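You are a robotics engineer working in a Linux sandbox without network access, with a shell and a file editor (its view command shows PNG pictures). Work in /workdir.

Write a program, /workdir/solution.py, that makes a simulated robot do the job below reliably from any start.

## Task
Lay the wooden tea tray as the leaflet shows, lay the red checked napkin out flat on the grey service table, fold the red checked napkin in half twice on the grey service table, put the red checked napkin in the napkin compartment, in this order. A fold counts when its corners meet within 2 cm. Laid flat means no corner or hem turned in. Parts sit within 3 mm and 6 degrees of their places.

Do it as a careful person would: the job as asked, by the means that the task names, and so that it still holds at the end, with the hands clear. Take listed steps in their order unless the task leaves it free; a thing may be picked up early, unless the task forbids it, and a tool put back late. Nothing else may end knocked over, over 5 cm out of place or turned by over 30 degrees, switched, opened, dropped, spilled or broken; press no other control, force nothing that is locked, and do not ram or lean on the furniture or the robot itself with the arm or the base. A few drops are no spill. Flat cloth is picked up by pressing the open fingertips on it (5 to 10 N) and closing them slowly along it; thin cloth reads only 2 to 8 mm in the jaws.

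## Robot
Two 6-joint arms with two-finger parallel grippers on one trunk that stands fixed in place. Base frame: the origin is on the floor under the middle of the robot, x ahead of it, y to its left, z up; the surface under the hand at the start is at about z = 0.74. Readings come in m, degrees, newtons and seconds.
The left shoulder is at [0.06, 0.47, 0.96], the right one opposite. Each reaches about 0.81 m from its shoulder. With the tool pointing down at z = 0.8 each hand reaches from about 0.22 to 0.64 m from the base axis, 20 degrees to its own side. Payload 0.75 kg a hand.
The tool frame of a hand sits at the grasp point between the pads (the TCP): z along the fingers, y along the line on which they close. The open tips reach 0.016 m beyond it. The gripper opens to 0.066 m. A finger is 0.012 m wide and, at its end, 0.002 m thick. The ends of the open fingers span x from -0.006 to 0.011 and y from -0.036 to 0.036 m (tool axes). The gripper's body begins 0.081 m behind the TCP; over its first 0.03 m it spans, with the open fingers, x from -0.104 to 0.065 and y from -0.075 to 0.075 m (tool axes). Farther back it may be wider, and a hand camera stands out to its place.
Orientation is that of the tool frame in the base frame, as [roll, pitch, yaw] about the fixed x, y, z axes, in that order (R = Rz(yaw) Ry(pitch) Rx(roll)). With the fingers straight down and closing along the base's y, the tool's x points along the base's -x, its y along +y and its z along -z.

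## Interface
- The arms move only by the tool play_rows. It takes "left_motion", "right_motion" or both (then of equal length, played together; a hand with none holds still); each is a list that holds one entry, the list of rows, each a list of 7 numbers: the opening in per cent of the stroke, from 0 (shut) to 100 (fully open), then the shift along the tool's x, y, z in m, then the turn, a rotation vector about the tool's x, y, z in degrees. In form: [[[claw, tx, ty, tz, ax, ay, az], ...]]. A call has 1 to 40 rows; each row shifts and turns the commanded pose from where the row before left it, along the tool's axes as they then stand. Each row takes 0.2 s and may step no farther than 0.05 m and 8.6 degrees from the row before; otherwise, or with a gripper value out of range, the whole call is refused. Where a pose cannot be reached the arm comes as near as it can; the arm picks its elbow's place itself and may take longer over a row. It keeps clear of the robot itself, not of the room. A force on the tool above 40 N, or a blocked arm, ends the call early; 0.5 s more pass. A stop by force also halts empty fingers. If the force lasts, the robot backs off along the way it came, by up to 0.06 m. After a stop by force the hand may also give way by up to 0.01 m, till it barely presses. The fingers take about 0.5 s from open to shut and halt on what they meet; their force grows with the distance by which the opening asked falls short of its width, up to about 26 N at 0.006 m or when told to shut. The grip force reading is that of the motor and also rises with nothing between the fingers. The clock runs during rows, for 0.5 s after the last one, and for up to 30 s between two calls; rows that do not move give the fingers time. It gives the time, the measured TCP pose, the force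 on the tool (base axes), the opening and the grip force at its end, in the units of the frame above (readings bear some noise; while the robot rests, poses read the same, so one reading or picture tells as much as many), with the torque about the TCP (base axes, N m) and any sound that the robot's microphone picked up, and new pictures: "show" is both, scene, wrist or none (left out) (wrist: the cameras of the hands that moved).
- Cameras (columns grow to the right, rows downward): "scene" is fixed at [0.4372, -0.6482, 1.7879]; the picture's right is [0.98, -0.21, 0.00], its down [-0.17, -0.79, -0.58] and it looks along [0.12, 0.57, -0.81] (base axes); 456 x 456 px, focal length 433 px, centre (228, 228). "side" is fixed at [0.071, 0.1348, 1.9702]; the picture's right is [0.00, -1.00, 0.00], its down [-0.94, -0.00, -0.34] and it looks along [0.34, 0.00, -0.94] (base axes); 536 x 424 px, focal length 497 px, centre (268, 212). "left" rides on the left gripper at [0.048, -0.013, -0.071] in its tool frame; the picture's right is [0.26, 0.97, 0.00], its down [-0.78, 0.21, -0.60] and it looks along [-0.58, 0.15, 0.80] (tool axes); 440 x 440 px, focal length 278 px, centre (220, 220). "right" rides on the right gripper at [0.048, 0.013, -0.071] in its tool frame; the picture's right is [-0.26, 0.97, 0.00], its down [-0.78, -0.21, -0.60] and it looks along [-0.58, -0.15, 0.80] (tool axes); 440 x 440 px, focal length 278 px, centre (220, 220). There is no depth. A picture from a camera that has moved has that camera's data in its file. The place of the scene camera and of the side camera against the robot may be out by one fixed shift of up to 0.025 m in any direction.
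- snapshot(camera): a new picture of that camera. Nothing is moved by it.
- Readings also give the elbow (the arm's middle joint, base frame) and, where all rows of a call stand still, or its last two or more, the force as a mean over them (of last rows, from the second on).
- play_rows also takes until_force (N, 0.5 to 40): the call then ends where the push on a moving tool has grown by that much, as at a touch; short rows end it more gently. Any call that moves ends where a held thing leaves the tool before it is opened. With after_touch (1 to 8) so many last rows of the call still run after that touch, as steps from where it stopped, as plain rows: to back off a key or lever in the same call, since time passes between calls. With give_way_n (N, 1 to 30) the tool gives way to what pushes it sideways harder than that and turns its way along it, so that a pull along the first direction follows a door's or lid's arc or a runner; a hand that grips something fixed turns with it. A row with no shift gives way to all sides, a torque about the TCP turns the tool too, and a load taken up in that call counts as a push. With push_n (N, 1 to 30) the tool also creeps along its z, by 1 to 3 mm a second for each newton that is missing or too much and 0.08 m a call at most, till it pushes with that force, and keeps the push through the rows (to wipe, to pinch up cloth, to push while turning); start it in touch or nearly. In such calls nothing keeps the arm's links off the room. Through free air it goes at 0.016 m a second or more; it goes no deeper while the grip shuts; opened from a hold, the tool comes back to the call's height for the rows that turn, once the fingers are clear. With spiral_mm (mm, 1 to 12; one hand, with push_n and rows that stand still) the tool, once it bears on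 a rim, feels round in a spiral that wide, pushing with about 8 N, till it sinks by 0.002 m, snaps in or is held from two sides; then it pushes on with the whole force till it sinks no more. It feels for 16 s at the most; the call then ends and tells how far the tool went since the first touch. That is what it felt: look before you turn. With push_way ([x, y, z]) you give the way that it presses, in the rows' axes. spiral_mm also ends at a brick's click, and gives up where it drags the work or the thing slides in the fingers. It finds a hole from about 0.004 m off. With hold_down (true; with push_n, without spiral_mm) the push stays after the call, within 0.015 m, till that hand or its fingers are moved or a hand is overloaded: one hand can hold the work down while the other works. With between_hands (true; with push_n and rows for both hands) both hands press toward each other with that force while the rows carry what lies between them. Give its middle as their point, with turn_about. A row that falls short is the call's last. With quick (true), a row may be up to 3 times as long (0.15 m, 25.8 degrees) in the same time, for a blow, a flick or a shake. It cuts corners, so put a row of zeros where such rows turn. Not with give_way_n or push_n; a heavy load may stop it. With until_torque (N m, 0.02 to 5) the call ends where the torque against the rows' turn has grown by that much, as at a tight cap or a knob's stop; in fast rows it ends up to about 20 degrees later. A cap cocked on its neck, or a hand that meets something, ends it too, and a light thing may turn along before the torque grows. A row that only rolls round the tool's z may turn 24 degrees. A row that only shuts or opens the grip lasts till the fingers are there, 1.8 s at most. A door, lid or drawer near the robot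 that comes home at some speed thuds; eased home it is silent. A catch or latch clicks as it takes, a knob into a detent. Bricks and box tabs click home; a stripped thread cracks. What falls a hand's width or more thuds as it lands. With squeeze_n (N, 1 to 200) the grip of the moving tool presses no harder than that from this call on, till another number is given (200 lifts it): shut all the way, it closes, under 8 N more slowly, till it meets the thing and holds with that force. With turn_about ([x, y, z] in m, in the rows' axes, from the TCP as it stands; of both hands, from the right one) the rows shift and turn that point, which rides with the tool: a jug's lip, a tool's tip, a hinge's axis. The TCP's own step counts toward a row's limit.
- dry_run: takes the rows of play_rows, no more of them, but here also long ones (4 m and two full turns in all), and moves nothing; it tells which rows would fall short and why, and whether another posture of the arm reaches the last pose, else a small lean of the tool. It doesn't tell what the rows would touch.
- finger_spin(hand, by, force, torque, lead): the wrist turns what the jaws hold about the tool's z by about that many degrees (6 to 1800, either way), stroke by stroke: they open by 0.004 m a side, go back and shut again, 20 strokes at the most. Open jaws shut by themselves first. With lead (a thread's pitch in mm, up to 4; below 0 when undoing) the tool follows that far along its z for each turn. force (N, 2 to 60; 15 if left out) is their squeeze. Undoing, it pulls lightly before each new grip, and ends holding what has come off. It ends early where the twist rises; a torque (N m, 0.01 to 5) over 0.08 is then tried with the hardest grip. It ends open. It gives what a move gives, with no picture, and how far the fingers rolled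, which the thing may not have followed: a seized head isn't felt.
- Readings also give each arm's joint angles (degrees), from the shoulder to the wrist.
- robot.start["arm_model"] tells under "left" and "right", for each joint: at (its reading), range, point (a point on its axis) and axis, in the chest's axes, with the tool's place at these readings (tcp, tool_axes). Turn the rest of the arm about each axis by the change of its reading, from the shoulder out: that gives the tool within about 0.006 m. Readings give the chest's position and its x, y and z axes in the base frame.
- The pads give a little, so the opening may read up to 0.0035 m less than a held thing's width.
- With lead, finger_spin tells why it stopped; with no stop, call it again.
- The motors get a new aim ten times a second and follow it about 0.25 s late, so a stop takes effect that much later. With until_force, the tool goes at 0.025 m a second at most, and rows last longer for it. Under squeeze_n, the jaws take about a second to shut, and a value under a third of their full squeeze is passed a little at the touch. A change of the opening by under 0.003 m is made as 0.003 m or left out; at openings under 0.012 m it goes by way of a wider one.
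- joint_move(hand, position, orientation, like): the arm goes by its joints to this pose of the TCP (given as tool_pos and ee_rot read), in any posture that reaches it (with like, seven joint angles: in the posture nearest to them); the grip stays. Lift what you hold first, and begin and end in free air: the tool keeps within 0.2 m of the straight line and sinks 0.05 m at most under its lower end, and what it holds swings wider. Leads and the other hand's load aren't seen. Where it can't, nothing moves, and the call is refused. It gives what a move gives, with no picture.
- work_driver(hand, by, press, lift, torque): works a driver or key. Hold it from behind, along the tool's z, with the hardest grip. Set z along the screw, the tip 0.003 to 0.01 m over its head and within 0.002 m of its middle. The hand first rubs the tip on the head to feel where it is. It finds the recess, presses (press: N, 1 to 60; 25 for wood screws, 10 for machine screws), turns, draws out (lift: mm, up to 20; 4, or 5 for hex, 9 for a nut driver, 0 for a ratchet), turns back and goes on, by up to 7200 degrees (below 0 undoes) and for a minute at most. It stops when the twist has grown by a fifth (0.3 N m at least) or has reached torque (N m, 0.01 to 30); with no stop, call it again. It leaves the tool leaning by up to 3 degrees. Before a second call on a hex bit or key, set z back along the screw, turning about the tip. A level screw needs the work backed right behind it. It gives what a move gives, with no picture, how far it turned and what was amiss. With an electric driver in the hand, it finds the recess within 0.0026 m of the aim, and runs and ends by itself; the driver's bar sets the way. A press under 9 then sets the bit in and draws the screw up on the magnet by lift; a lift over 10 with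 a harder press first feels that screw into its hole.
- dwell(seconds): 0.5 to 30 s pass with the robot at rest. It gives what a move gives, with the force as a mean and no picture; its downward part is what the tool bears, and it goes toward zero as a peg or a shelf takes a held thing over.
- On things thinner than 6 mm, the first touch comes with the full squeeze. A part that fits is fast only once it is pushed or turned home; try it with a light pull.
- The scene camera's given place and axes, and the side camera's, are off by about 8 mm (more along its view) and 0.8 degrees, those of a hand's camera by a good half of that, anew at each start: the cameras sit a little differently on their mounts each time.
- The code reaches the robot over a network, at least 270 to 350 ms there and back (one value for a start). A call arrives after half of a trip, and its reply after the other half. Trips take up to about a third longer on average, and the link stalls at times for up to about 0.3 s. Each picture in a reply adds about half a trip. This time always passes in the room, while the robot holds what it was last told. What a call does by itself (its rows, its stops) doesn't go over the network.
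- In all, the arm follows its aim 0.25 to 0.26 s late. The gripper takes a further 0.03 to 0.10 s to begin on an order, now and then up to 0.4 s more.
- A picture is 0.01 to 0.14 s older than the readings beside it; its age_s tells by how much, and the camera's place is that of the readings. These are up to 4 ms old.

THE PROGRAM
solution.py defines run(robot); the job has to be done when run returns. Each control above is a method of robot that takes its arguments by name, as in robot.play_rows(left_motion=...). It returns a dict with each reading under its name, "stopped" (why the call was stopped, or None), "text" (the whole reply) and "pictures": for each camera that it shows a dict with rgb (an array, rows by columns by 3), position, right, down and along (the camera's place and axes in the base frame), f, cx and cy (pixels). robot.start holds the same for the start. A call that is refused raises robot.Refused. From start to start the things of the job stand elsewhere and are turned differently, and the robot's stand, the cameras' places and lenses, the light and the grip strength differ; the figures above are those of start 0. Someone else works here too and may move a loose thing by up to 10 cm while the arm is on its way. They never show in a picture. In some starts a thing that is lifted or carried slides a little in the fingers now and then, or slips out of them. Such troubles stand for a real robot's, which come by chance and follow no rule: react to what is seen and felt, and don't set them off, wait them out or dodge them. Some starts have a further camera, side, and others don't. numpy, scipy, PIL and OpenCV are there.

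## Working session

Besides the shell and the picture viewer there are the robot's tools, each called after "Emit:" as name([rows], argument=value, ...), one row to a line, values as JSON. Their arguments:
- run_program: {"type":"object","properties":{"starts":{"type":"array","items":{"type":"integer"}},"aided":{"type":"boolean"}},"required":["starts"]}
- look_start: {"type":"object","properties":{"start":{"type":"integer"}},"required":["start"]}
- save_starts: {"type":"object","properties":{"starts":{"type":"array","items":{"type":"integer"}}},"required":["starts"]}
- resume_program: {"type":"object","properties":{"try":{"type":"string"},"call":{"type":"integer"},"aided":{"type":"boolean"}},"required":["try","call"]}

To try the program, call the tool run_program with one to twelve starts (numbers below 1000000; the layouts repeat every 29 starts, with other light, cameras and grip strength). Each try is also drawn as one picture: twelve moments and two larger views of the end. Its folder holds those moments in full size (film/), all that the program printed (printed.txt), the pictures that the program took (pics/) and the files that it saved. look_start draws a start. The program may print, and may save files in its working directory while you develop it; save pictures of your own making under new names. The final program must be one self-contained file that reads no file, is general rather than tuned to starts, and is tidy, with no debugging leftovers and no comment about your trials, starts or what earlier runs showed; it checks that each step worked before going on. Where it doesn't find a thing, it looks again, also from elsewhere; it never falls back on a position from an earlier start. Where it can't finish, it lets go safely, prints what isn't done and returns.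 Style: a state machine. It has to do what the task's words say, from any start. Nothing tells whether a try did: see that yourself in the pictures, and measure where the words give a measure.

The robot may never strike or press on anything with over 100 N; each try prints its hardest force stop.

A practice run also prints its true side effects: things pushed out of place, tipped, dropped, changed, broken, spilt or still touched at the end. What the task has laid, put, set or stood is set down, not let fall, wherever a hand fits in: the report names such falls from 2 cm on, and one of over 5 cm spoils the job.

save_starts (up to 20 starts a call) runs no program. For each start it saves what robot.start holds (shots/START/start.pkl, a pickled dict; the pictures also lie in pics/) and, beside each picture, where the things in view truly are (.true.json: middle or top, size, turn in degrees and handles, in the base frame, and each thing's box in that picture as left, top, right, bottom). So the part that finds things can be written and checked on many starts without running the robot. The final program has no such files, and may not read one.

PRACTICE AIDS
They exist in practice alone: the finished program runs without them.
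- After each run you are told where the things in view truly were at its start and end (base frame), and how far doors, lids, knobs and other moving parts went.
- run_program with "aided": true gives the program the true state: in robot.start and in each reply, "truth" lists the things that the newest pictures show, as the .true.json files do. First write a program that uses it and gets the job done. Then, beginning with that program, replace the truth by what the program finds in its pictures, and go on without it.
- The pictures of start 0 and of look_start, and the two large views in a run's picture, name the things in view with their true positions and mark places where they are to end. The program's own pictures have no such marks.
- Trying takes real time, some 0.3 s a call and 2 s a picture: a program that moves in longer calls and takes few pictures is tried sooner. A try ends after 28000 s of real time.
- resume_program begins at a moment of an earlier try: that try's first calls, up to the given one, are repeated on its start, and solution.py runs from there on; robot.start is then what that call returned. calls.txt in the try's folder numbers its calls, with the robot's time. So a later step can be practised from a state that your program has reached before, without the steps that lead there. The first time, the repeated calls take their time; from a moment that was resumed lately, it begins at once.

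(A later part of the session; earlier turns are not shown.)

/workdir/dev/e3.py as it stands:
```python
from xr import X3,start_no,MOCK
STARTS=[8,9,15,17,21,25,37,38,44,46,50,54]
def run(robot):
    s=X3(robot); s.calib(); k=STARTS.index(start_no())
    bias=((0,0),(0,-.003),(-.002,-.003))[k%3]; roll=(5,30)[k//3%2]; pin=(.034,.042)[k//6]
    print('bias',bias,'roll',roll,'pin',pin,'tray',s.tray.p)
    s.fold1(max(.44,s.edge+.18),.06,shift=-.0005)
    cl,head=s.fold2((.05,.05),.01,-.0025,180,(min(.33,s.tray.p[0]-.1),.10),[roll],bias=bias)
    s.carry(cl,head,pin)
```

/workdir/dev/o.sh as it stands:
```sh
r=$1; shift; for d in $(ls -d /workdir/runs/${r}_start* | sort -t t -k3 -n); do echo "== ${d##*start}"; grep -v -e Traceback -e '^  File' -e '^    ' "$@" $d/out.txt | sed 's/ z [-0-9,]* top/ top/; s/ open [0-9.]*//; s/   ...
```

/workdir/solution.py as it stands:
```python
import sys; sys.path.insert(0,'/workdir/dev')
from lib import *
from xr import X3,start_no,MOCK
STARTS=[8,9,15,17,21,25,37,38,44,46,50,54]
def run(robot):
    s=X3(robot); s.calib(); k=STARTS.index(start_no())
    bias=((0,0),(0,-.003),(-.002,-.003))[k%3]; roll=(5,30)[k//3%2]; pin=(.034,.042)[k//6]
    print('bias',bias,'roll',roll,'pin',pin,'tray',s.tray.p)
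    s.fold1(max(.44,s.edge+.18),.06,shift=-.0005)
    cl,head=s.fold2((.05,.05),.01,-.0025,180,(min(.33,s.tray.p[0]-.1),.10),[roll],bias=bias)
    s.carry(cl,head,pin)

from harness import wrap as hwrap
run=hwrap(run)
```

Emit:
run_program(starts=[8,9,15,17,21,25,37,38,44,46,50,54], aided=true)

```text
start 8: the program ran to its end; ended at 123 s after 53 calls; force stops 0; side effects: none; picture: runs/026_start8/film.png
truly, at the start (base frame, m): small steel teapot middle [0.56, 0.443, 0.78], turned 32.0 degrees; tea infuser middle [0.292, 0.388, 0.764], turned -69.0 degrees; teapot lid middle [0.387, 0.442, 0.755], turned -68.0 degrees; clay cup middle [0.42, 0.318, 0.771], turned -158.0 degrees; red checked napkin middle [0.433, 0.08, 0.741], its own corners [[0.254, 0.235, 0.741], [0.279, -0.087, 0.741], [0.601, -0.069, 0.744], [0.576, 0.253, 0.741]], 100% lying open; grey service table top [0.52, 0.04, 0.74], turned -90.0 degrees; napkin compartment top [0.319, -0.305, 0.746], turned -90.0 degrees; wooden tea tray middle [0.388, -0.305, 0.753], turned -90.0 degrees
truly, at the end (base frame, m): small steel teapot middle [0.56, 0.443, 0.78], turned 32.0 degrees; tea infuser middle [0.292, 0.388, 0.764], turned -69.0 degrees; teapot lid middle [0.387, 0.442, 0.755], turned -68.0 degrees; clay cup middle [0.42, 0.318, 0.771], turned -158.0 degrees; red checked napkin middle [0.326, -0.305, 0.751], its own corners [[0.415, -0.236, 0.747], [0.404, -0.234, 0.749], [0.396, -0.221, 0.748], [0.402, -0.234, 0.748]], 27% lying open; grey service table top [0.52, 0.04, 0.74], turned -90.0 degrees; napkin compartment top [0.319, -0.305, 0.746], turned -90.0 degrees; wooden tea tray middle [0.388, -0.305, 0.753], turned -90.0 degrees
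  in box 8,1 t 269 | real 446

start 9: the program ran to its end; ended at 125 s after 53 calls; force stops 0; side effects: none; picture: runs/026_start9/film.png
truly, at the start (base frame, m): small steel teapot middle [0.533, 0.534, 0.78], turned -125.0 degrees; tea infuser middle [0.425, 0.307, 0.764], turned 35.0 degrees; teapot lid middle [0.285, 0.337, 0.755], turned 0.0 degrees; clay cup middle [0.36, 0.516, 0.771], turned 153.0 degrees; red checked napkin middle [0.439, 0.065, 0.74], its own corners [[0.236, 0.186, 0.741], [0.317, -0.126, 0.741], [0.631, -0.052, 0.741], [0.55, 0.261, 0.741]], 100% lying open; grey service table top [0.57, 0.09, 0.74], turned -90.0 degrees; napkin compartment top [0.369, -0.255, 0.746], turned -90.0 degrees; wooden tea tray middle [0.438, -0.255, 0.753], turned -90.0 degrees
truly, at the end (base frame, m): small steel teapot middle [0.533, 0.534, 0.78], turned -125.0 degrees; tea infuser middle [0.425, 0.307, 0.764], turned 35.0 degrees; teapot lid middle [0.285, 0.337, 0.755], turned 0.0 degrees; clay cup middle [0.36, 0.516, 0.771], turned 153.0 degrees; red checked napkin middle [0.378, -0.243, 0.752], its own corners [[0.468, -0.177, 0.76], [0.448, -0.176, 0.751], [0.447, -0.168, 0.75], [0.46, -0.171, 0.75]], 27% lying open; grey service table top [0.57, 0.09, 0.74], turned -90.0 degrees; napkin compartment top [0.369, -0.256, 0.746], turned -90.0 degrees; wooden tea tray middle [0.438, -0.256, 0.753], turned -90.0 degrees
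  in box 10,11 t 269 | real 482

start 15: the program ran to its end; ended at 128 s after 53 calls; force stops 0; side effects: none; picture: runs/026_start15/film.png
truly, at the start (base frame, m): small steel teapot middle [0.591, 0.38, 0.78], turned -140.0 degrees; tea infuser middle [0.345, 0.328, 0.764], turned -103.0 degrees; teapot lid middle [0.457, 0.404, 0.755], turned -177.0 degrees; clay cup middle [0.439, 0.546, 0.771], turned 44.0 degrees; red checked napkin middle [0.467, 0.069, 0.74], its own corners [[0.267, 0.196, 0.741], [0.339, -0.119, 0.741], [0.655, -0.053, 0.746], [0.583, 0.262, 0.741]], 100% lying open; grey service table top [0.57, 0.09, 0.74], turned -90.0 degrees; napkin compartment top [0.369, -0.255, 0.746], turned -90.0 degrees; wooden tea tray middle [0.438, -0.255, 0.753], turned -90.0 degrees
truly, at the end (base frame, m): small steel teapot middle [0.591, 0.38, 0.78], turned -140.0 degrees; tea infuser middle [0.345, 0.328, 0.764], turned -103.0 degrees; teapot lid middle [0.457, 0.404, 0.755], turned -177.0 degrees; clay cup middle [0.439, 0.546, 0.771], turned 44.0 degrees; red checked napkin middle [0.384, -0.24, 0.751], its own corners [[0.468, -0.183, 0.754], [0.452, -0.163, 0.75], [0.449, -0.15, 0.747], [0.463, -0.165, 0.75]], 28% lying open; grey service table top [0.57, 0.09, 0.74], turned -90.0 degrees; napkin compartment top [0.369, -0.255, 0.746], turned -90.0 degrees; wooden tea tray middle [0.438, -0.255, 0.753], turned -90.0 degrees; tea tray leaflet middle [0.745, -0.227, 0.873], turned -87.0 degrees
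  in box 16,17 t 269 | real 501

start 17: the program ran to its end; ended at 148 s after 54 calls; force stops 0; side effects: none; picture: runs/026_start17/film.png
truly, at the start (base frame, m): small steel teapot middle [0.604, 0.325, 0.78], turned -82.0 degrees; tea infuser middle [0.387, 0.353, 0.764], turned -89.0 degrees; teapot lid middle [0.368, 0.518, 0.755], turned 15.0 degrees; clay cup middle [0.497, 0.596, 0.771], turned 27.0 degrees; red checked napkin middle [0.412, 0.103, 0.74], its own corners [[0.209, 0.225, 0.74], [0.289, -0.088, 0.741], [0.604, -0.014, 0.741], [0.523, 0.299, 0.741]], 100% lying open; grey service table top [0.57, 0.09, 0.74], turned -90.0 degrees; napkin compartment top [0.369, -0.255, 0.746], turned -90.0 degrees; wooden tea tray middle [0.438, -0.255, 0.753], turned -90.0 degrees
truly, at the end (base frame, m): small steel teapot middle [0.604, 0.325, 0.78], turned -82.0 degrees; tea infuser middle [0.387, 0.353, 0.764], turned -89.0 degrees; teapot lid middle [0.368, 0.518, 0.755], turned 15.0 degrees; clay cup middle [0.497, 0.596, 0.771], turned 27.0 degrees; red checked napkin middle [0.357, -0.203, 0.763], its own corners [[0.416, -0.094, 0.741], [0.386, -0.099, 0.756], [0.384, -0.17, 0.747], [0.437, -0.219, 0.747]], 31% lying open; grey service table top [0.57, 0.09, 0.74], turned -90.0 degrees; napkin compartment top [0.369, -0.255, 0.746], turned -90.0 degrees; wooden tea tray middle [0.438, -0.255, 0.753], turned -90.0 degrees
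  in box -13,51 t 269 | real 550

start 21: the program ran to its end; ended at 151 s after 56 calls; force stops 0; side effects: none; picture: runs/026_start21/film.png
truly, at the start (base frame, m): small steel teapot middle [0.552, 0.508, 0.78], turned -7.0 degrees; tea infuser middle [0.471, 0.34, 0.764], turned 47.0 degrees; teapot lid middle [0.632, 0.29, 0.755], turned 68.0 degrees; clay cup middle [0.289, 0.48, 0.771], turned 123.0 degrees; red checked napkin middle [0.453, 0.127, 0.74], its own corners [[0.279, 0.287, 0.741], [0.294, -0.035, 0.741], [0.617, -0.027, 0.741], [0.602, 0.296, 0.741]], 100% lying open; grey service table top [0.57, 0.09, 0.74], turned -90.0 degrees; napkin compartment top [0.369, -0.255, 0.746], turned -90.0 degrees; wooden tea tray middle [0.438, -0.255, 0.753], turned -90.0 degrees
truly, at the end (base frame, m): small steel teapot middle [0.552, 0.508, 0.78], turned -7.0 degrees; tea infuser middle [0.471, 0.34, 0.764], turned 47.0 degrees; teapot lid middle [0.632, 0.29, 0.755], turned 68.0 degrees; clay cup middle [0.289, 0.48, 0.771], turned 123.0 degrees; red checked napkin middle [0.361, -0.175, 0.757], its own corners [[0.431, -0.061, 0.741], [0.39, -0.102, 0.741], [0.438, -0.325, 0.747], [0.483, -0.111, 0.743]], 42% lying open; grey service table top [0.57, 0.09, 0.74], turned -90.0 degrees; napkin compartment top [0.369, -0.255, 0.746], turned -90.0 degrees; wooden tea tray middle [0.438, -0.255, 0.753], turned -90.0 degrees
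  in box -9,82 t 269 | real 596

start 25: the program ran to its end; ended at 137 s after 55 calls; force stops 0; side effects: none; picture: runs/026_start25/film.png
truly, at the start (base frame, m): small steel teapot middle [0.621, 0.435, 0.78], turned 65.0 degrees; tea infuser middle [0.486, 0.322, 0.764], turned 172.0 degrees; teapot lid middle [0.316, 0.312, 0.755], turned 99.0 degrees; clay cup middle [0.493, 0.578, 0.771], turned -99.0 degrees; red checked napkin middle [0.468, 0.088, 0.74], its own corners [[0.337, 0.285, 0.741], [0.276, -0.033, 0.741], [0.592, -0.1, 0.741], [0.653, 0.217, 0.741]], 100% lying open; grey service table top [0.57, 0.09, 0.74], turned -90.0 degrees; napkin compartment top [0.369, -0.255, 0.746], turned -90.0 degrees; wooden tea tray middle [0.438, -0.255, 0.753], turned -90.0 degrees
truly, at the end (base frame, m): small steel teapot middle [0.621, 0.435, 0.78], turned 65.0 degrees; tea infuser middle [0.486, 0.322, 0.764], turned 172.0 degrees; teapot lid middle [0.316, 0.312, 0.755], turned 99.0 degrees; clay cup middle [0.493, 0.578, 0.771], turned -99.0 degrees; red checked napkin middle [0.351, -0.227, 0.757], its own corners [[0.409, -0.1, 0.741], [0.355, -0.178, 0.747], [0.429, -0.223, 0.758], [0.46, -0.154, 0.747]], 34% lying open; grey service table top [0.57, 0.09, 0.74], turned -90.0 degrees; napkin compartment top [0.369, -0.255, 0.746], turned -90.0 degrees; wooden tea tray middle [0.438, -0.255, 0.753], turned -90.0 degrees
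  in box -17,32 t 269 | real 557

start 37: the program ran to its end; ended at 135 s after 55 calls; force stops 0; side effects: none; picture: runs/026_start37/film.png
truly, at the start (base frame, m): small steel teapot middle [0.56, 0.443, 0.78], turned 32.0 degrees; tea infuser middle [0.292, 0.388, 0.764], turned -69.0 degrees; teapot lid middle [0.387, 0.442, 0.755], turned -68.0 degrees; clay cup middle [0.42, 0.318, 0.771], turned -158.0 degrees; red checked napkin middle [0.433, 0.08, 0.741], its own corners [[0.254, 0.235, 0.741], [0.279, -0.087, 0.741], [0.601, -0.069, 0.744], [0.576, 0.253, 0.741]], 100% lying open; grey service table top [0.52, 0.04, 0.74], turned -90.0 degrees; napkin compartment top [0.319, -0.305, 0.746], turned -90.0 degrees; wooden tea tray middle [0.388, -0.305, 0.753], turned -90.0 degrees
truly, at the end (base frame, m): small steel teapot middle [0.56, 0.443, 0.78], turned 32.0 degrees; tea infuser middle [0.292, 0.388, 0.764], turned -69.0 degrees; teapot lid middle [0.387, 0.442, 0.755], turned -68.0 degrees; clay cup middle [0.42, 0.318, 0.771], turned -158.0 degrees; red checked napkin middle [0.332, -0.303, 0.751], its own corners [[0.405, -0.229, 0.747], [0.418, -0.232, 0.748], [0.418, -0.222, 0.747], [0.389, -0.23, 0.747]], 27% lying open; grey service table top [0.52, 0.04, 0.74], turned -90.0 degrees; napkin compartment top [0.319, -0.305, 0.746], turned -90.0 degrees; wooden tea tray middle [0.388, -0.305, 0.753], turned -90.0 degrees
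  in box 13,2 t 269 | real 498

start 38: the program ran to its end; ended at 130 s after 52 calls; force stops 0; side effects: none; picture: runs/026_start38/film.png
truly, at the start (base frame, m): small steel teapot middle [0.533, 0.534, 0.78], turned -125.0 degrees; tea infuser middle [0.425, 0.307, 0.764], turned 35.0 degrees; teapot lid middle [0.285, 0.337, 0.755], turned 0.0 degrees; clay cup middle [0.36, 0.516, 0.771], turned 153.0 degrees; red checked napkin middle [0.439, 0.065, 0.74], its own corners [[0.236, 0.186, 0.741], [0.317, -0.126, 0.741], [0.631, -0.052, 0.741], [0.55, 0.261, 0.741]], 100% lying open; grey service table top [0.57, 0.09, 0.74], turned -90.0 degrees; napkin compartment top [0.369, -0.255, 0.746], turned -90.0 degrees; wooden tea tray middle [0.438, -0.255, 0.753], turned -90.0 degrees
truly, at the end (base frame, m): small steel teapot middle [0.533, 0.534, 0.78], turned -125.0 degrees; tea infuser middle [0.425, 0.307, 0.764], turned 35.0 degrees; teapot lid middle [0.285, 0.337, 0.755], turned 0.0 degrees; clay cup middle [0.36, 0.516, 0.771], turned 153.0 degrees; red checked napkin middle [0.372, -0.237, 0.749], its own corners [[0.465, -0.171, 0.747], [0.44, -0.173, 0.75], [0.441, -0.155, 0.748], [0.453, -0.157, 0.747]], 28% lying open; grey service table top [0.57, 0.09, 0.74], turned -90.0 degrees; napkin compartment top [0.369, -0.255, 0.746], turned -90.0 degrees; wooden tea tray middle [0.438, -0.255, 0.753], turned -90.0 degrees
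  in box 2,18 t 269 | real 497

start 44: the program ran to its end; ended at 149 s after 63 calls; force stops 0; side effects: none; picture: runs/026_start44/film.png
truly, at the start (base frame, m): small steel teapot middle [0.591, 0.38, 0.78], turned -140.0 degrees; tea infuser middle [0.345, 0.328, 0.764], turned -103.0 degrees; teapot lid middle [0.457, 0.404, 0.755], turned -177.0 degrees; clay cup middle [0.439, 0.546, 0.771], turned 44.0 degrees; red checked napkin middle [0.467, 0.069, 0.74], its own corners [[0.267, 0.196, 0.741], [0.339, -0.119, 0.741], [0.655, -0.053, 0.746], [0.583, 0.262, 0.741]], 100% lying open; grey service table top [0.57, 0.09, 0.74], turned -90.0 degrees; napkin compartment top [0.369, -0.255, 0.746], turned -90.0 degrees; wooden tea tray middle [0.438, -0.255, 0.753], turned -90.0 degrees
truly, at the end (base frame, m): small steel teapot middle [0.591, 0.38, 0.78], turned -140.0 degrees; tea infuser middle [0.345, 0.328, 0.764], turned -103.0 degrees; teapot lid middle [0.457, 0.404, 0.755], turned -177.0 degrees; clay cup middle [0.439, 0.546, 0.771], turned 44.0 degrees; red checked napkin middle [0.375, -0.235, 0.752], its own corners [[0.468, -0.171, 0.754], [0.456, -0.174, 0.75], [0.447, -0.161, 0.748], [0.453, -0.163, 0.748]], 26% lying open; grey service table top [0.57, 0.09, 0.74], turned -90.0 degrees; napkin compartment top [0.369, -0.255, 0.746], turned -90.0 degrees; wooden tea tray middle [0.438, -0.255, 0.753], turned -90.0 degrees; tea tray leaflet middle [0.745, -0.227, 0.873], turned -87.0 degrees
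  in box 6,22 t 269 | real 524

start 46: the program ran to its end; ended at 155 s after 56 calls; force stops 0; side effects: none; picture: runs/026_start46/film.png
truly, at the start (base frame, m): small steel teapot middle [0.604, 0.325, 0.78], turned -82.0 degrees; tea infuser middle [0.387, 0.353, 0.764], turned -89.0 degrees; teapot lid middle [0.368, 0.518, 0.755], turned 15.0 degrees; clay cup middle [0.497, 0.596, 0.771], turned 27.0 degrees; red checked napkin middle [0.412, 0.103, 0.74], its own corners [[0.209, 0.225, 0.74], [0.289, -0.088, 0.741], [0.604, -0.014, 0.741], [0.523, 0.299, 0.741]], 100% lying open; grey service table top [0.57, 0.09, 0.74], turned -90.0 degrees; napkin compartment top [0.369, -0.255, 0.746], turned -90.0 degrees; wooden tea tray middle [0.438, -0.255, 0.753], turned -90.0 degrees
truly, at the end (base frame, m): small steel teapot middle [0.604, 0.325, 0.78], turned -82.0 degrees; tea infuser middle [0.387, 0.353, 0.764], turned -89.0 degrees; teapot lid middle [0.368, 0.518, 0.755], turned 15.0 degrees; clay cup middle [0.497, 0.596, 0.771], turned 27.0 degrees; red checked napkin middle [0.353, -0.235, 0.754], its own corners [[0.421, -0.128, 0.769], [0.423, -0.31, 0.752], [0.468, -0.222, 0.757], [0.452, -0.211, 0.747]], 31% lying open; grey service table top [0.57, 0.09, 0.74], turned -90.0 degrees; napkin compartment top [0.369, -0.255, 0.746], turned -90.0 degrees; wooden tea tray middle [0.438, -0.255, 0.753], turned -90.0 degrees
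  in box -18,18 t 269 | real 594

start 50: the program ran to its end; ended at 142 s after 55 calls; force stops 0; side effects: none; picture: runs/026_start50/film.png
truly, at the start (base frame, m): small steel teapot middle [0.552, 0.508, 0.78], turned -7.0 degrees; tea infuser middle [0.471, 0.34, 0.764], turned 47.0 degrees; teapot lid middle [0.632, 0.29, 0.755], turned 68.0 degrees; clay cup middle [0.289, 0.48, 0.771], turned 123.0 degrees; red checked napkin middle [0.453, 0.127, 0.74], its own corners [[0.279, 0.287, 0.741], [0.294, -0.035, 0.741], [0.617, -0.027, 0.741], [0.602, 0.296, 0.741]], 100% lying open; grey service table top [0.57, 0.09, 0.74], turned -90.0 degrees; napkin compartment top [0.369, -0.255, 0.746], turned -90.0 degrees; wooden tea tray middle [0.438, -0.255, 0.753], turned -90.0 degrees; tea tray leaflet middle [0.768, 0.002, 0.873], turned -86.0 degrees
truly, at the end (base frame, m): small steel teapot middle [0.552, 0.508, 0.78], turned -7.0 degrees; tea infuser middle [0.471, 0.34, 0.764], turned 47.0 degrees; teapot lid middle [0.632, 0.29, 0.755], turned 68.0 degrees; clay cup middle [0.289, 0.48, 0.771], turned 123.0 degrees; red checked napkin middle [0.354, -0.219, 0.759], its own corners [[0.397, -0.052, 0.741], [0.367, -0.117, 0.749], [0.408, -0.325, 0.787], [0.424, -0.191, 0.747]], 34% lying open; grey service table top [0.57, 0.09, 0.74], turned -90.0 degrees; napkin compartment top [0.369, -0.255, 0.746], turned -90.0 degrees; wooden tea tray middle [0.438, -0.255, 0.753], turned -90.0 degrees
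  in box -17,38 t 268 | real 563

start 54: the program ran to its end; ended at 150 s after 55 calls; force stops 0; side effects: none; picture: runs/026_start54/film.png
truly, at the start (base frame, m): small steel teapot middle [0.621, 0.435, 0.78], turned 65.0 degrees; tea infuser middle [0.486, 0.322, 0.764], turned 172.0 degrees; teapot lid middle [0.316, 0.312, 0.755], turned 99.0 degrees; clay cup middle [0.493, 0.578, 0.771], turned -99.0 degrees; red checked napkin middle [0.468, 0.088, 0.74], its own corners [[0.337, 0.285, 0.741], [0.276, -0.033, 0.741], [0.592, -0.1, 0.741], [0.653, 0.217, 0.741]], 100% lying open; grey service table top [0.57, 0.09, 0.74], turned -90.0 degrees; napkin compartment top [0.369, -0.255, 0.746], turned -90.0 degrees; wooden tea tray middle [0.438, -0.255, 0.753], turned -90.0 degrees
truly, at the end (base frame, m): small steel teapot middle [0.621, 0.435, 0.78], turned 65.0 degrees; tea infuser middle [0.486, 0.322, 0.764], turned 172.0 degrees; teapot lid middle [0.316, 0.312, 0.755], turned 99.0 degrees; clay cup middle [0.493, 0.578, 0.771], turned -99.0 degrees; red checked napkin middle [0.361, -0.24, 0.752], its own corners [[0.467, -0.209, 0.747], [0.448, -0.222, 0.75], [0.459, -0.206, 0.749], [0.463, -0.207, 0.748]], 24% lying open; grey service table top [0.57, 0.09, 0.74], turned -90.0 degrees; napkin compartment top [0.369, -0.255, 0.746], turned -90.0 degrees; wooden tea tray middle [0.438, -0.255, 0.753], turned -90.0 degrees
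  in box -7,19 t 269 | real 550
```

```bash
cd /workdir; sh dev/o.sh 026 -e '^C low' -e '^F2 lay' -e 'in box'
```

```text
== 8
bias (0, 0) roll 5 pin 0.034 tray [ 0.387 -0.305 0.74 ]
 F1 geo -1 2 land 0,-1 seen 0,-1 w 23 20
F1 done 0-3 -4,7 1-2 -5,7 top 15 w 224 220
 F2 strip 15 leans (4, 18) geo -1 2 land -1,1 seen 2,1 along 1,2 shut -4,1 w 34 23
hang 0-3 -2,-7 1-2 12,-14 2-3 10,15 max 28 top 168 w 29 23
F2 done 0-3 -4,-11 1-2 -5,-9 2-3 14,8 max 26 top 28 w 660 660
 spine 83
C shut 0-3 -4,-11 1-2 -5,-9 2-3 14,7 max 25 top 44 w 660 100
 take lean -12 ['1'] w 100 96
C lift 0-3 -3,-12 1-2 -5,-10 2-3 13,8 max 26 top 54 w 660 96
C turn 0-3 -3,-12 1-2 -9,-9 2-3 13,6 max 24 top 89 w 660 94
C done 0-3 -2,-13 1-2 -13,-8 2-3 13,6 max 24 top 41 w 660 655
== 9
bias (0, -0.003) roll 5 pin 0.034 tray [ 0.437 -0.254 0.74 ]
 F1 geo 0 3 land 1,0 seen 1,0 w 24 24
F1 done 0-3 -5,6 1-2 -1,7 top 16 w 220 224
 F2 strip 16 leans (4, 18) geo 0 2 land 1,2 seen 2,-3 along 1,0 shut 1,2 w 16 36
hang 0-3 0,-7 1-2 9,-9 2-3 18,20 max 34 top 175 w 16 36
F2 done 0-3 -8,-15 1-2 0,-8 2-3 3,4 max 22 top 34 w 656 656
 spine 84
C shut 0-3 -8,-16 1-2 -2,-4 2-3 1,6 max 24 top 25 w 656 44
 take lean -18 ['1'] w 44 40
C lift 0-3 -7,-16 1-2 -4,-4 2-3 0,6 max 23 top 31 w 656 40
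C turn 0-3 -11,-13 1-2 -8,0 2-3 2,6 max 23 top 65 w 656 40
C done 0-3 -6,-8 1-2 -8,-1 2-3 3,13 max 25 top 41 w 656 656
== 15
bias (-0.002, -0.003) roll 5 pin 0.034 tray [ 0.437 -0.256 0.74 ]
 F1 geo 0 2 land 0,-1 seen 0,0 w 22 22
F1 done 0-3 -5,6 1-2 -1,6 top 16 w 224 224
 F2 strip 16 leans (4, 18) geo -3 1 land -1,2 seen -1,-2 along 0,1 shut -2,2 w 22 29
hang 0-3 0,5 1-2 3,-9 2-3 25,26 max 36 top 178 w 22 29
F2 done 0-3 -14,-4 1-2 -5,-5 2-3 7,12 max 26 top 38 w 659 659
 spine 95
C shut 0-3 -14,-3 1-2 -2,-3 2-3 11,12 max 29 top 38 w 659 38
 take lean -16 ['1'] w 38 19
C lift 0-3 -15,-4 1-2 -3,-4 2-3 11,13 max 31 top 52 w 659 19
C turn 0-3 -16,-1 1-2 -4,-3 2-3 13,10 max 31 top 76 w 659 19
C done 0-3 -18,-5 1-2 -13,-3 2-3 15,14 max 39 top 35 w 659 659
== 17
bias (0, 0) roll 30 pin 0.034 tray [ 0.439 -0.253 0.74 ]
 F1 geo -2 -1 land 1,-1 seen 1,-1 w 14 22
F1 done 0-3 -5,5 1-2 -2,7 top 15 w 224 224
 F2 strip 15 leans (6, 16) geo -2 4 land -1,-1 seen 1,0 along 1,-2 shut -2,2 w 17 22
hang 0-3 -15,10 1-2 0,12 2-3 23,12 max 41 top 178 w 17 22
 ! F2 lay0 16 ['left hand n: row 10 (row 10: joint 6 at its end (1 is at the shoulder); sho']
F2 done 0-3 -59,6 1-2 11,89 2-3 -149,-50 max 157 top 57 w 661 661
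 spine hidden
 spine 75
C shut 0-3 -50,19 1-2 13,95 2-3 -128,-39 max 134 top 57 w 661 39
 take lean -20 ['0'] w 39 17
C lift 0-3 -42,24 1-2 14,94 2-3 -122,-33 max 126 top 55 w 661 17
C turn 0-3 49,50 1-2 100,2 2-3 -77,122 max 145 top 60 w 661 17
C done 0-3 125,21 1-2 71,-2 2-3 49,53 max 131 top 47 w 661 661
== 21
bias (0, -0.003) roll 30 pin 0.034 tray [ 0.439 -0.256 0.74 ]
 F1 geo 1 0 land 0,0 seen 0,-1 w 22 22
F1 done 0-3 -3,6 1-2 0,6 top 15 w 221 221
 F2 strip 15 leans (4, 18) geo -3 0 land -1,0 seen 2,-2 along -1,2 shut -2,-1 w 16 35
hang 0-3 0,-1 1-2 1,-2 2-3 22,13 max 26 top 174 w 16 35
 ! F2 lay0 13 ['left hand n: row 11 (row 11: joint 6 at its end (1 is at the shoulder); sho']
F2 done 0-3 -42,-5 1-2 -43,49 2-3 -74,-13 max 122 top 43 w 656 656
 spine hidden
 spine 75
C shut 0-3 -43,-1 1-2 -41,20 2-3 -63,23 max 113 top 44 w 656 24
 take lean -20 ['2'] w 24 24
C lift 0-3 -46,-1 1-2 -30,44 2-3 -80,-5 max 117 top 44 w 656 24
C turn 0-3 -47,21 1-2 65,40 2-3 -174,54 max 188 top 65 w 656 24
C done 0-3 50,52 1-2 223,48 2-3 -214,45 max 264 top 54 w 656 659
== 25
bias (-0.002, -0.003) roll 30 pin 0.034 tray [ 0.437 -0.258 0.74 ]
 F1 geo 2 2 land 1,-1 seen 1,0 w 15 24
F1 done 0-3 -6,9 1-2 -2,8 top 15 w 216 222
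 F2 strip 14 leans (4, 18) geo -6 0 land -1,1 seen -1,-3 along -1,1 shut -4,3 w 18 27
hang 0-3 -1,-1 1-2 -8,-12 2-3 31,4 max 43 top 178 w 18 27
 ! F2 lay0 13 ["left hand n: row 3 (row 3: the arm would meet the robot's body; short by 0."]
 ! F2 off 231 ["left hand n: row 1 (row 1: the arm would meet the robot's body; short by 0."]
F2 done 0-3 -41,1 1-2 -115,23 2-3 -32,41 max 160 top 62 w 660 660
 spine 95
C shut 0-3 -32,11 1-2 -99,45 2-3 -32,41 max 157 top 60 w 660 72
 take lean -16 ['0'] w 72 30
C lift 0-3 -29,14 1-2 -92,47 2-3 -37,41 max 156 top 59 w 660 30
C turn 0-3 -26,43 1-2 -8,95 2-3 -43,48 max 152 top 63 w 660 27
C done 0-3 54,51 1-2 45,74 2-3 -69,31 max 126 top 49 w 660 660
== 37
bias (0, 0) roll 5 pin 0.042 tray [ 0.388 -0.305 0.74 ]
 F1 geo 1 -1 land 0,1 seen 0,0 w 13 19
F1 done 0-3 -5,5 1-2 -3,7 top 16 w 224 218
 F2 strip 16 leans (4, 18) geo -2 3 land 0,2 seen 2,1 along 0,1 shut 0,4 w 16 38
hang 0-3 0,-6 1-2 7,5 2-3 24,-19 max 35 top 175 w 16 35
F2 done 0-3 -4,-16 1-2 -9,-1 2-3 10,-34 max 35 top 29 w 659 659
 spine 81
C shut 0-3 -4,-16 1-2 -9,0 2-3 10,-34 max 35 top 47 w 659 38
 take lean -14 ['3'] w 38 32
C lift 0-3 -3,-16 1-2 -9,0 2-3 8,-35 max 36 top 58 w 659 32
C turn 0-3 -4,-14 1-2 -9,3 2-3 -1,-36 max 36 top 78 w 659 32
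C done 0-3 1,-16 1-2 -10,0 2-3 8,-29 max 30 top 36 w 659 659
== 38
bias (0, -0.003) roll 5 pin 0.042 tray [ 0.439 -0.255 0.74 ]
 F1 geo 0 -2 land 2,-1 seen 1,-2 w 22 22
F1 done 0-3 -6,5 1-2 0,5 top 15 w 222 223
 F2 strip 14 leans (6, 18) geo -2 3 land 0,1 seen 1,-1 along -2,1 shut 0,1 w 17 48
hang 0-3 -1,-2 1-2 15,-4 2-3 17,10 max 35 top 172 w 16 46
F2 done 0-3 -10,-10 1-2 -3,-3 2-3 5,1 max 19 top 26 w 658 658
 spine 81
C shut 0-3 -11,-11 1-2 -10,-3 2-3 4,2 max 20 top 32 w 658 79
 take lean -20 ['1'] w 79 62
C lift 0-3 -11,-13 1-2 -12,-2 2-3 4,1 max 21 top 41 w 658 62
C turn 0-3 -13,-11 1-2 -17,0 2-3 5,1 max 22 top 73 w 658 62
C done 0-3 -14,-12 1-2 -18,1 2-3 2,12 max 29 top 33 w 658 660
== 44
bias (-0.002, -0.003) roll 5 pin 0.042 tray [ 0.438 -0.257 0.74 ]
 F1 geo -1 1 land -1,-1 seen -2,-2 w 16 19
F1 done 0-3 -8,10 1-2 -15,10 top 16 w 216 219
 F2 strip 8 leans (4, 18) geo -3 2 land -3,0 1,3 seen 0,-3 along 0,1 shut -2,2 w 16 30
hang 0-3 0,-7 1-2 3,-18 2-3 23,19 max 35 top 174 w 16 29
F2 done 0-3 -11,-23 1-2 -2,-11 2-3 5,-5 max 25 top 26 w 660 655
 spine 89
C shut 0-3 -11,-23 1-2 -4,-9 2-3 1,-4 max 25 top 35 w 660 72
 take lean -18 ['-1'] w 72 19
C lift 0-3 -10,-23 1-2 -3,-9 2-3 -1,-4 max 25 top 41 w 660 19
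C turn 0-3 -15,-20 1-2 -7,-6 2-3 -2,-3 max 25 top 53 w 660 19
C done 0-3 -8,-15 1-2 -13,-9 2-3 2,6 max 24 top 40 w 660 655
== 46
bias (0, 0) roll 30 pin 0.042 tray [ 0.44 -0.254 0.74 ]
 F1 geo -3 -2 land 2,1 seen 1,1 w 21 19
F1 done 0-3 -7,10 1-2 -11,9 top 18 w 221 219
 F2 strip 8 leans (4, 16) geo -1 5 land 0,-1 seen 2,0 along 2,1 shut -2,2 w 16 33
hang 0-3 2,-12 1-2 6,-7 2-3 8,2 max 17 top 178 w 16 30
 ! F2 lay0 15 ['left hand n: row 9 (row 9: joint 6 at its end (1 is at the shoulder); short']
F2 done 0-3 -31,3 1-2 -89,42 2-3 9,-11 max 98 top 44 w 660 660
 spine 108
C shut 0-3 -29,4 1-2 -71,49 2-3 9,-11 max 87 top 43 w 660 25
 take lean -16 ['-1'] w 25 25
C lift 0-3 -30,2 1-2 -68,43 2-3 9,-10 max 83 top 60 w 660 25
C turn 0-3 -20,1 1-2 -67,44 2-3 8,-11 max 91 top 84 w 660 25
C done 0-3 83,31 1-2 -88,45 2-3 -11,-16 max 183 top 40 w 660 660
== 50
bias (0, -0.003) roll 30 pin 0.042 tray [ 0.44 -0.257 0.74 ]
 F1 geo -1 -1 land -2,-2 seen 1,0 w 16 22
F1 done 0-3 -6,6 1-2 -2,5 top 14 w 216 224
 F2 strip 12 leans (4, 18) geo -3 0 land 0,2 seen 2,-1 along 1,0 shut -3,5 w 16 22
hang 0-3 -1,3 1-2 2,-6 2-3 33,12 max 40 top 173 w 16 22
 ! F2 lay0 13 ['left hand n: row 10 (row 10: joint 6 at its end (1 is at the shoulder); sho']
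F2 done 0-3 -33,2 1-2 -71,-7 2-3 -65,27 max 137 top 55 w 656 656
 spine hidden
 spine 75
C shut 0-3 -26,7 1-2 -45,-28 2-3 -60,60 max 110 top 53 w 656 36
 take lean -20 ['-1'] w 36 32
C lift 0-3 -23,5 1-2 -52,-14 2-3 -63,48 max 120 top 56 w 656 32
C turn 0-3 23,13 1-2 18,16 2-3 -52,51 max 95 top 75 w 656 30
C done 0-3 139,27 1-2 208,41 2-3 -134,16 max 277 top 47 w 656 660
== 54
bias (-0.002, -0.003) roll 30 pin 0.042 tray [ 0.437 -0.259 0.74 ]
 F1 geo 1 1 land -2,0 seen -1,0 w 21 23
F1 done 0-3 -5,6 1-2 -1,7 top 15 w 221 224
 F2 strip 15 leans (4, 18) geo -6 -1 land 0,1 seen 0,-4 along 1,1 shut -1,3 w 18 31
hang 0-3 -1,-7 1-2 8,-6 2-3 12,14 max 28 top 170 w 18 29
F2 done 0-3 -12,-7 1-2 -9,10 2-3 6,5 max 25 top 46 w 660 660
 spine 102
C shut 0-3 -12,-6 1-2 -14,11 2-3 6,6 max 25 top 44 w 660 36
 take lean -16 ['1'] w 36 34
C lift 0-3 -12,-8 1-2 -15,9 2-3 5,7 max 25 top 43 w 660 34
C turn 0-3 -13,-5 1-2 -13,11 2-3 6,6 max 24 top 72 w 660 34
C done 0-3 -2,-4 1-2 -16,11 2-3 1,4 max 23 top 42 w 660 660
```

```bash
cd /workdir; ls; ls dev dev/src; wc -l dev/src/*.py dev/x*.py dev/e3.py; cat dev/o.sh; cat dev/mk.py
```

```text
dev
pics
runs
shots
solution.py
start0
view
dev:
__pycache__
ba.pkl
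ba2.py
ba_data.py
build.py
calls.py
common.py
e1.py
e2.py
e3.py
ed.py
err2.py
err_model.py
f2search.py
fingers_ba.py
fric.py
g.npy
harness.py
hover.py
jit.pkl
jit.py
kin0.py
lib.py
mk.py
mock.py
mock2.py
o.sh
old
partdata.py
phases.py
probe_base.py
resid.py
show.py
shw.py
slack.py
slides.py
src
t_bias.py
t_cloth.py
t_held.py
t_heldpot.py
t_mesh.py
t_near.py
t_p2.py
t_part2.py
t_spot.py
t_st.py
t_stripe.py
t_yaw.py
trace.py
tray_ba.py
xf.py
xg.py
xn.py
xo.py
xp.py
xq.py
xr.py
xt.py
zoom.py

dev/src:
a_base.py
b_edges.py
c_fingers.py
d_arms.py
e_tray.py
f_napkin.py
g_folding.py
h_parts.py
i_handling.py
j_tea.py
y_job.py
    99 dev/src/a_base.py
   145 dev/src/b_edges.py
    46 dev/src/c_fingers.py
   197 dev/src/d_arms.py
   113 dev/src/e_tray.py
    92 dev/src/f_napkin.py
   126 dev/src/g_folding.py
   137 dev/src/h_parts.py
   134 dev/src/i_handling.py
   254 dev/src/j_tea.py
   140 dev/src/y_job.py
    73 dev/xf.py
    91 dev/xg.py
   123 dev/xn.py
    69 dev/xo.py
    99 dev/xp.py
   119 dev/xq.py
    83 dev/xr.py
   106 dev/xt.py
     9 dev/e3.py
  2255 total
r=$1; shift; for d in $(ls -d /workdir/runs/${r}_start* | sort -t t -k3 -n); do echo "== ${d##*start}"; grep -v -e Traceback -e '^  File' -e '^    ' "$@" $d/out.txt | sed 's/ z [-0-9,]* top/ top/; s/ open [0-9.]*//; s/  */ /g; s/ t[0-9]*$//' | cut -c1-150; done
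"""mk.py exp.py : solution.py = a dev stub that runs an experiment file"""
import sys
open('/workdir/solution.py','w').write("import sys; sys.path.insert(0,'/workdir/dev')\nfrom lib import *\n"+open(sys.argv[1]).read()+"\nfrom harness import wrap as hwrap\nrun=hwrap(run)\n")
```

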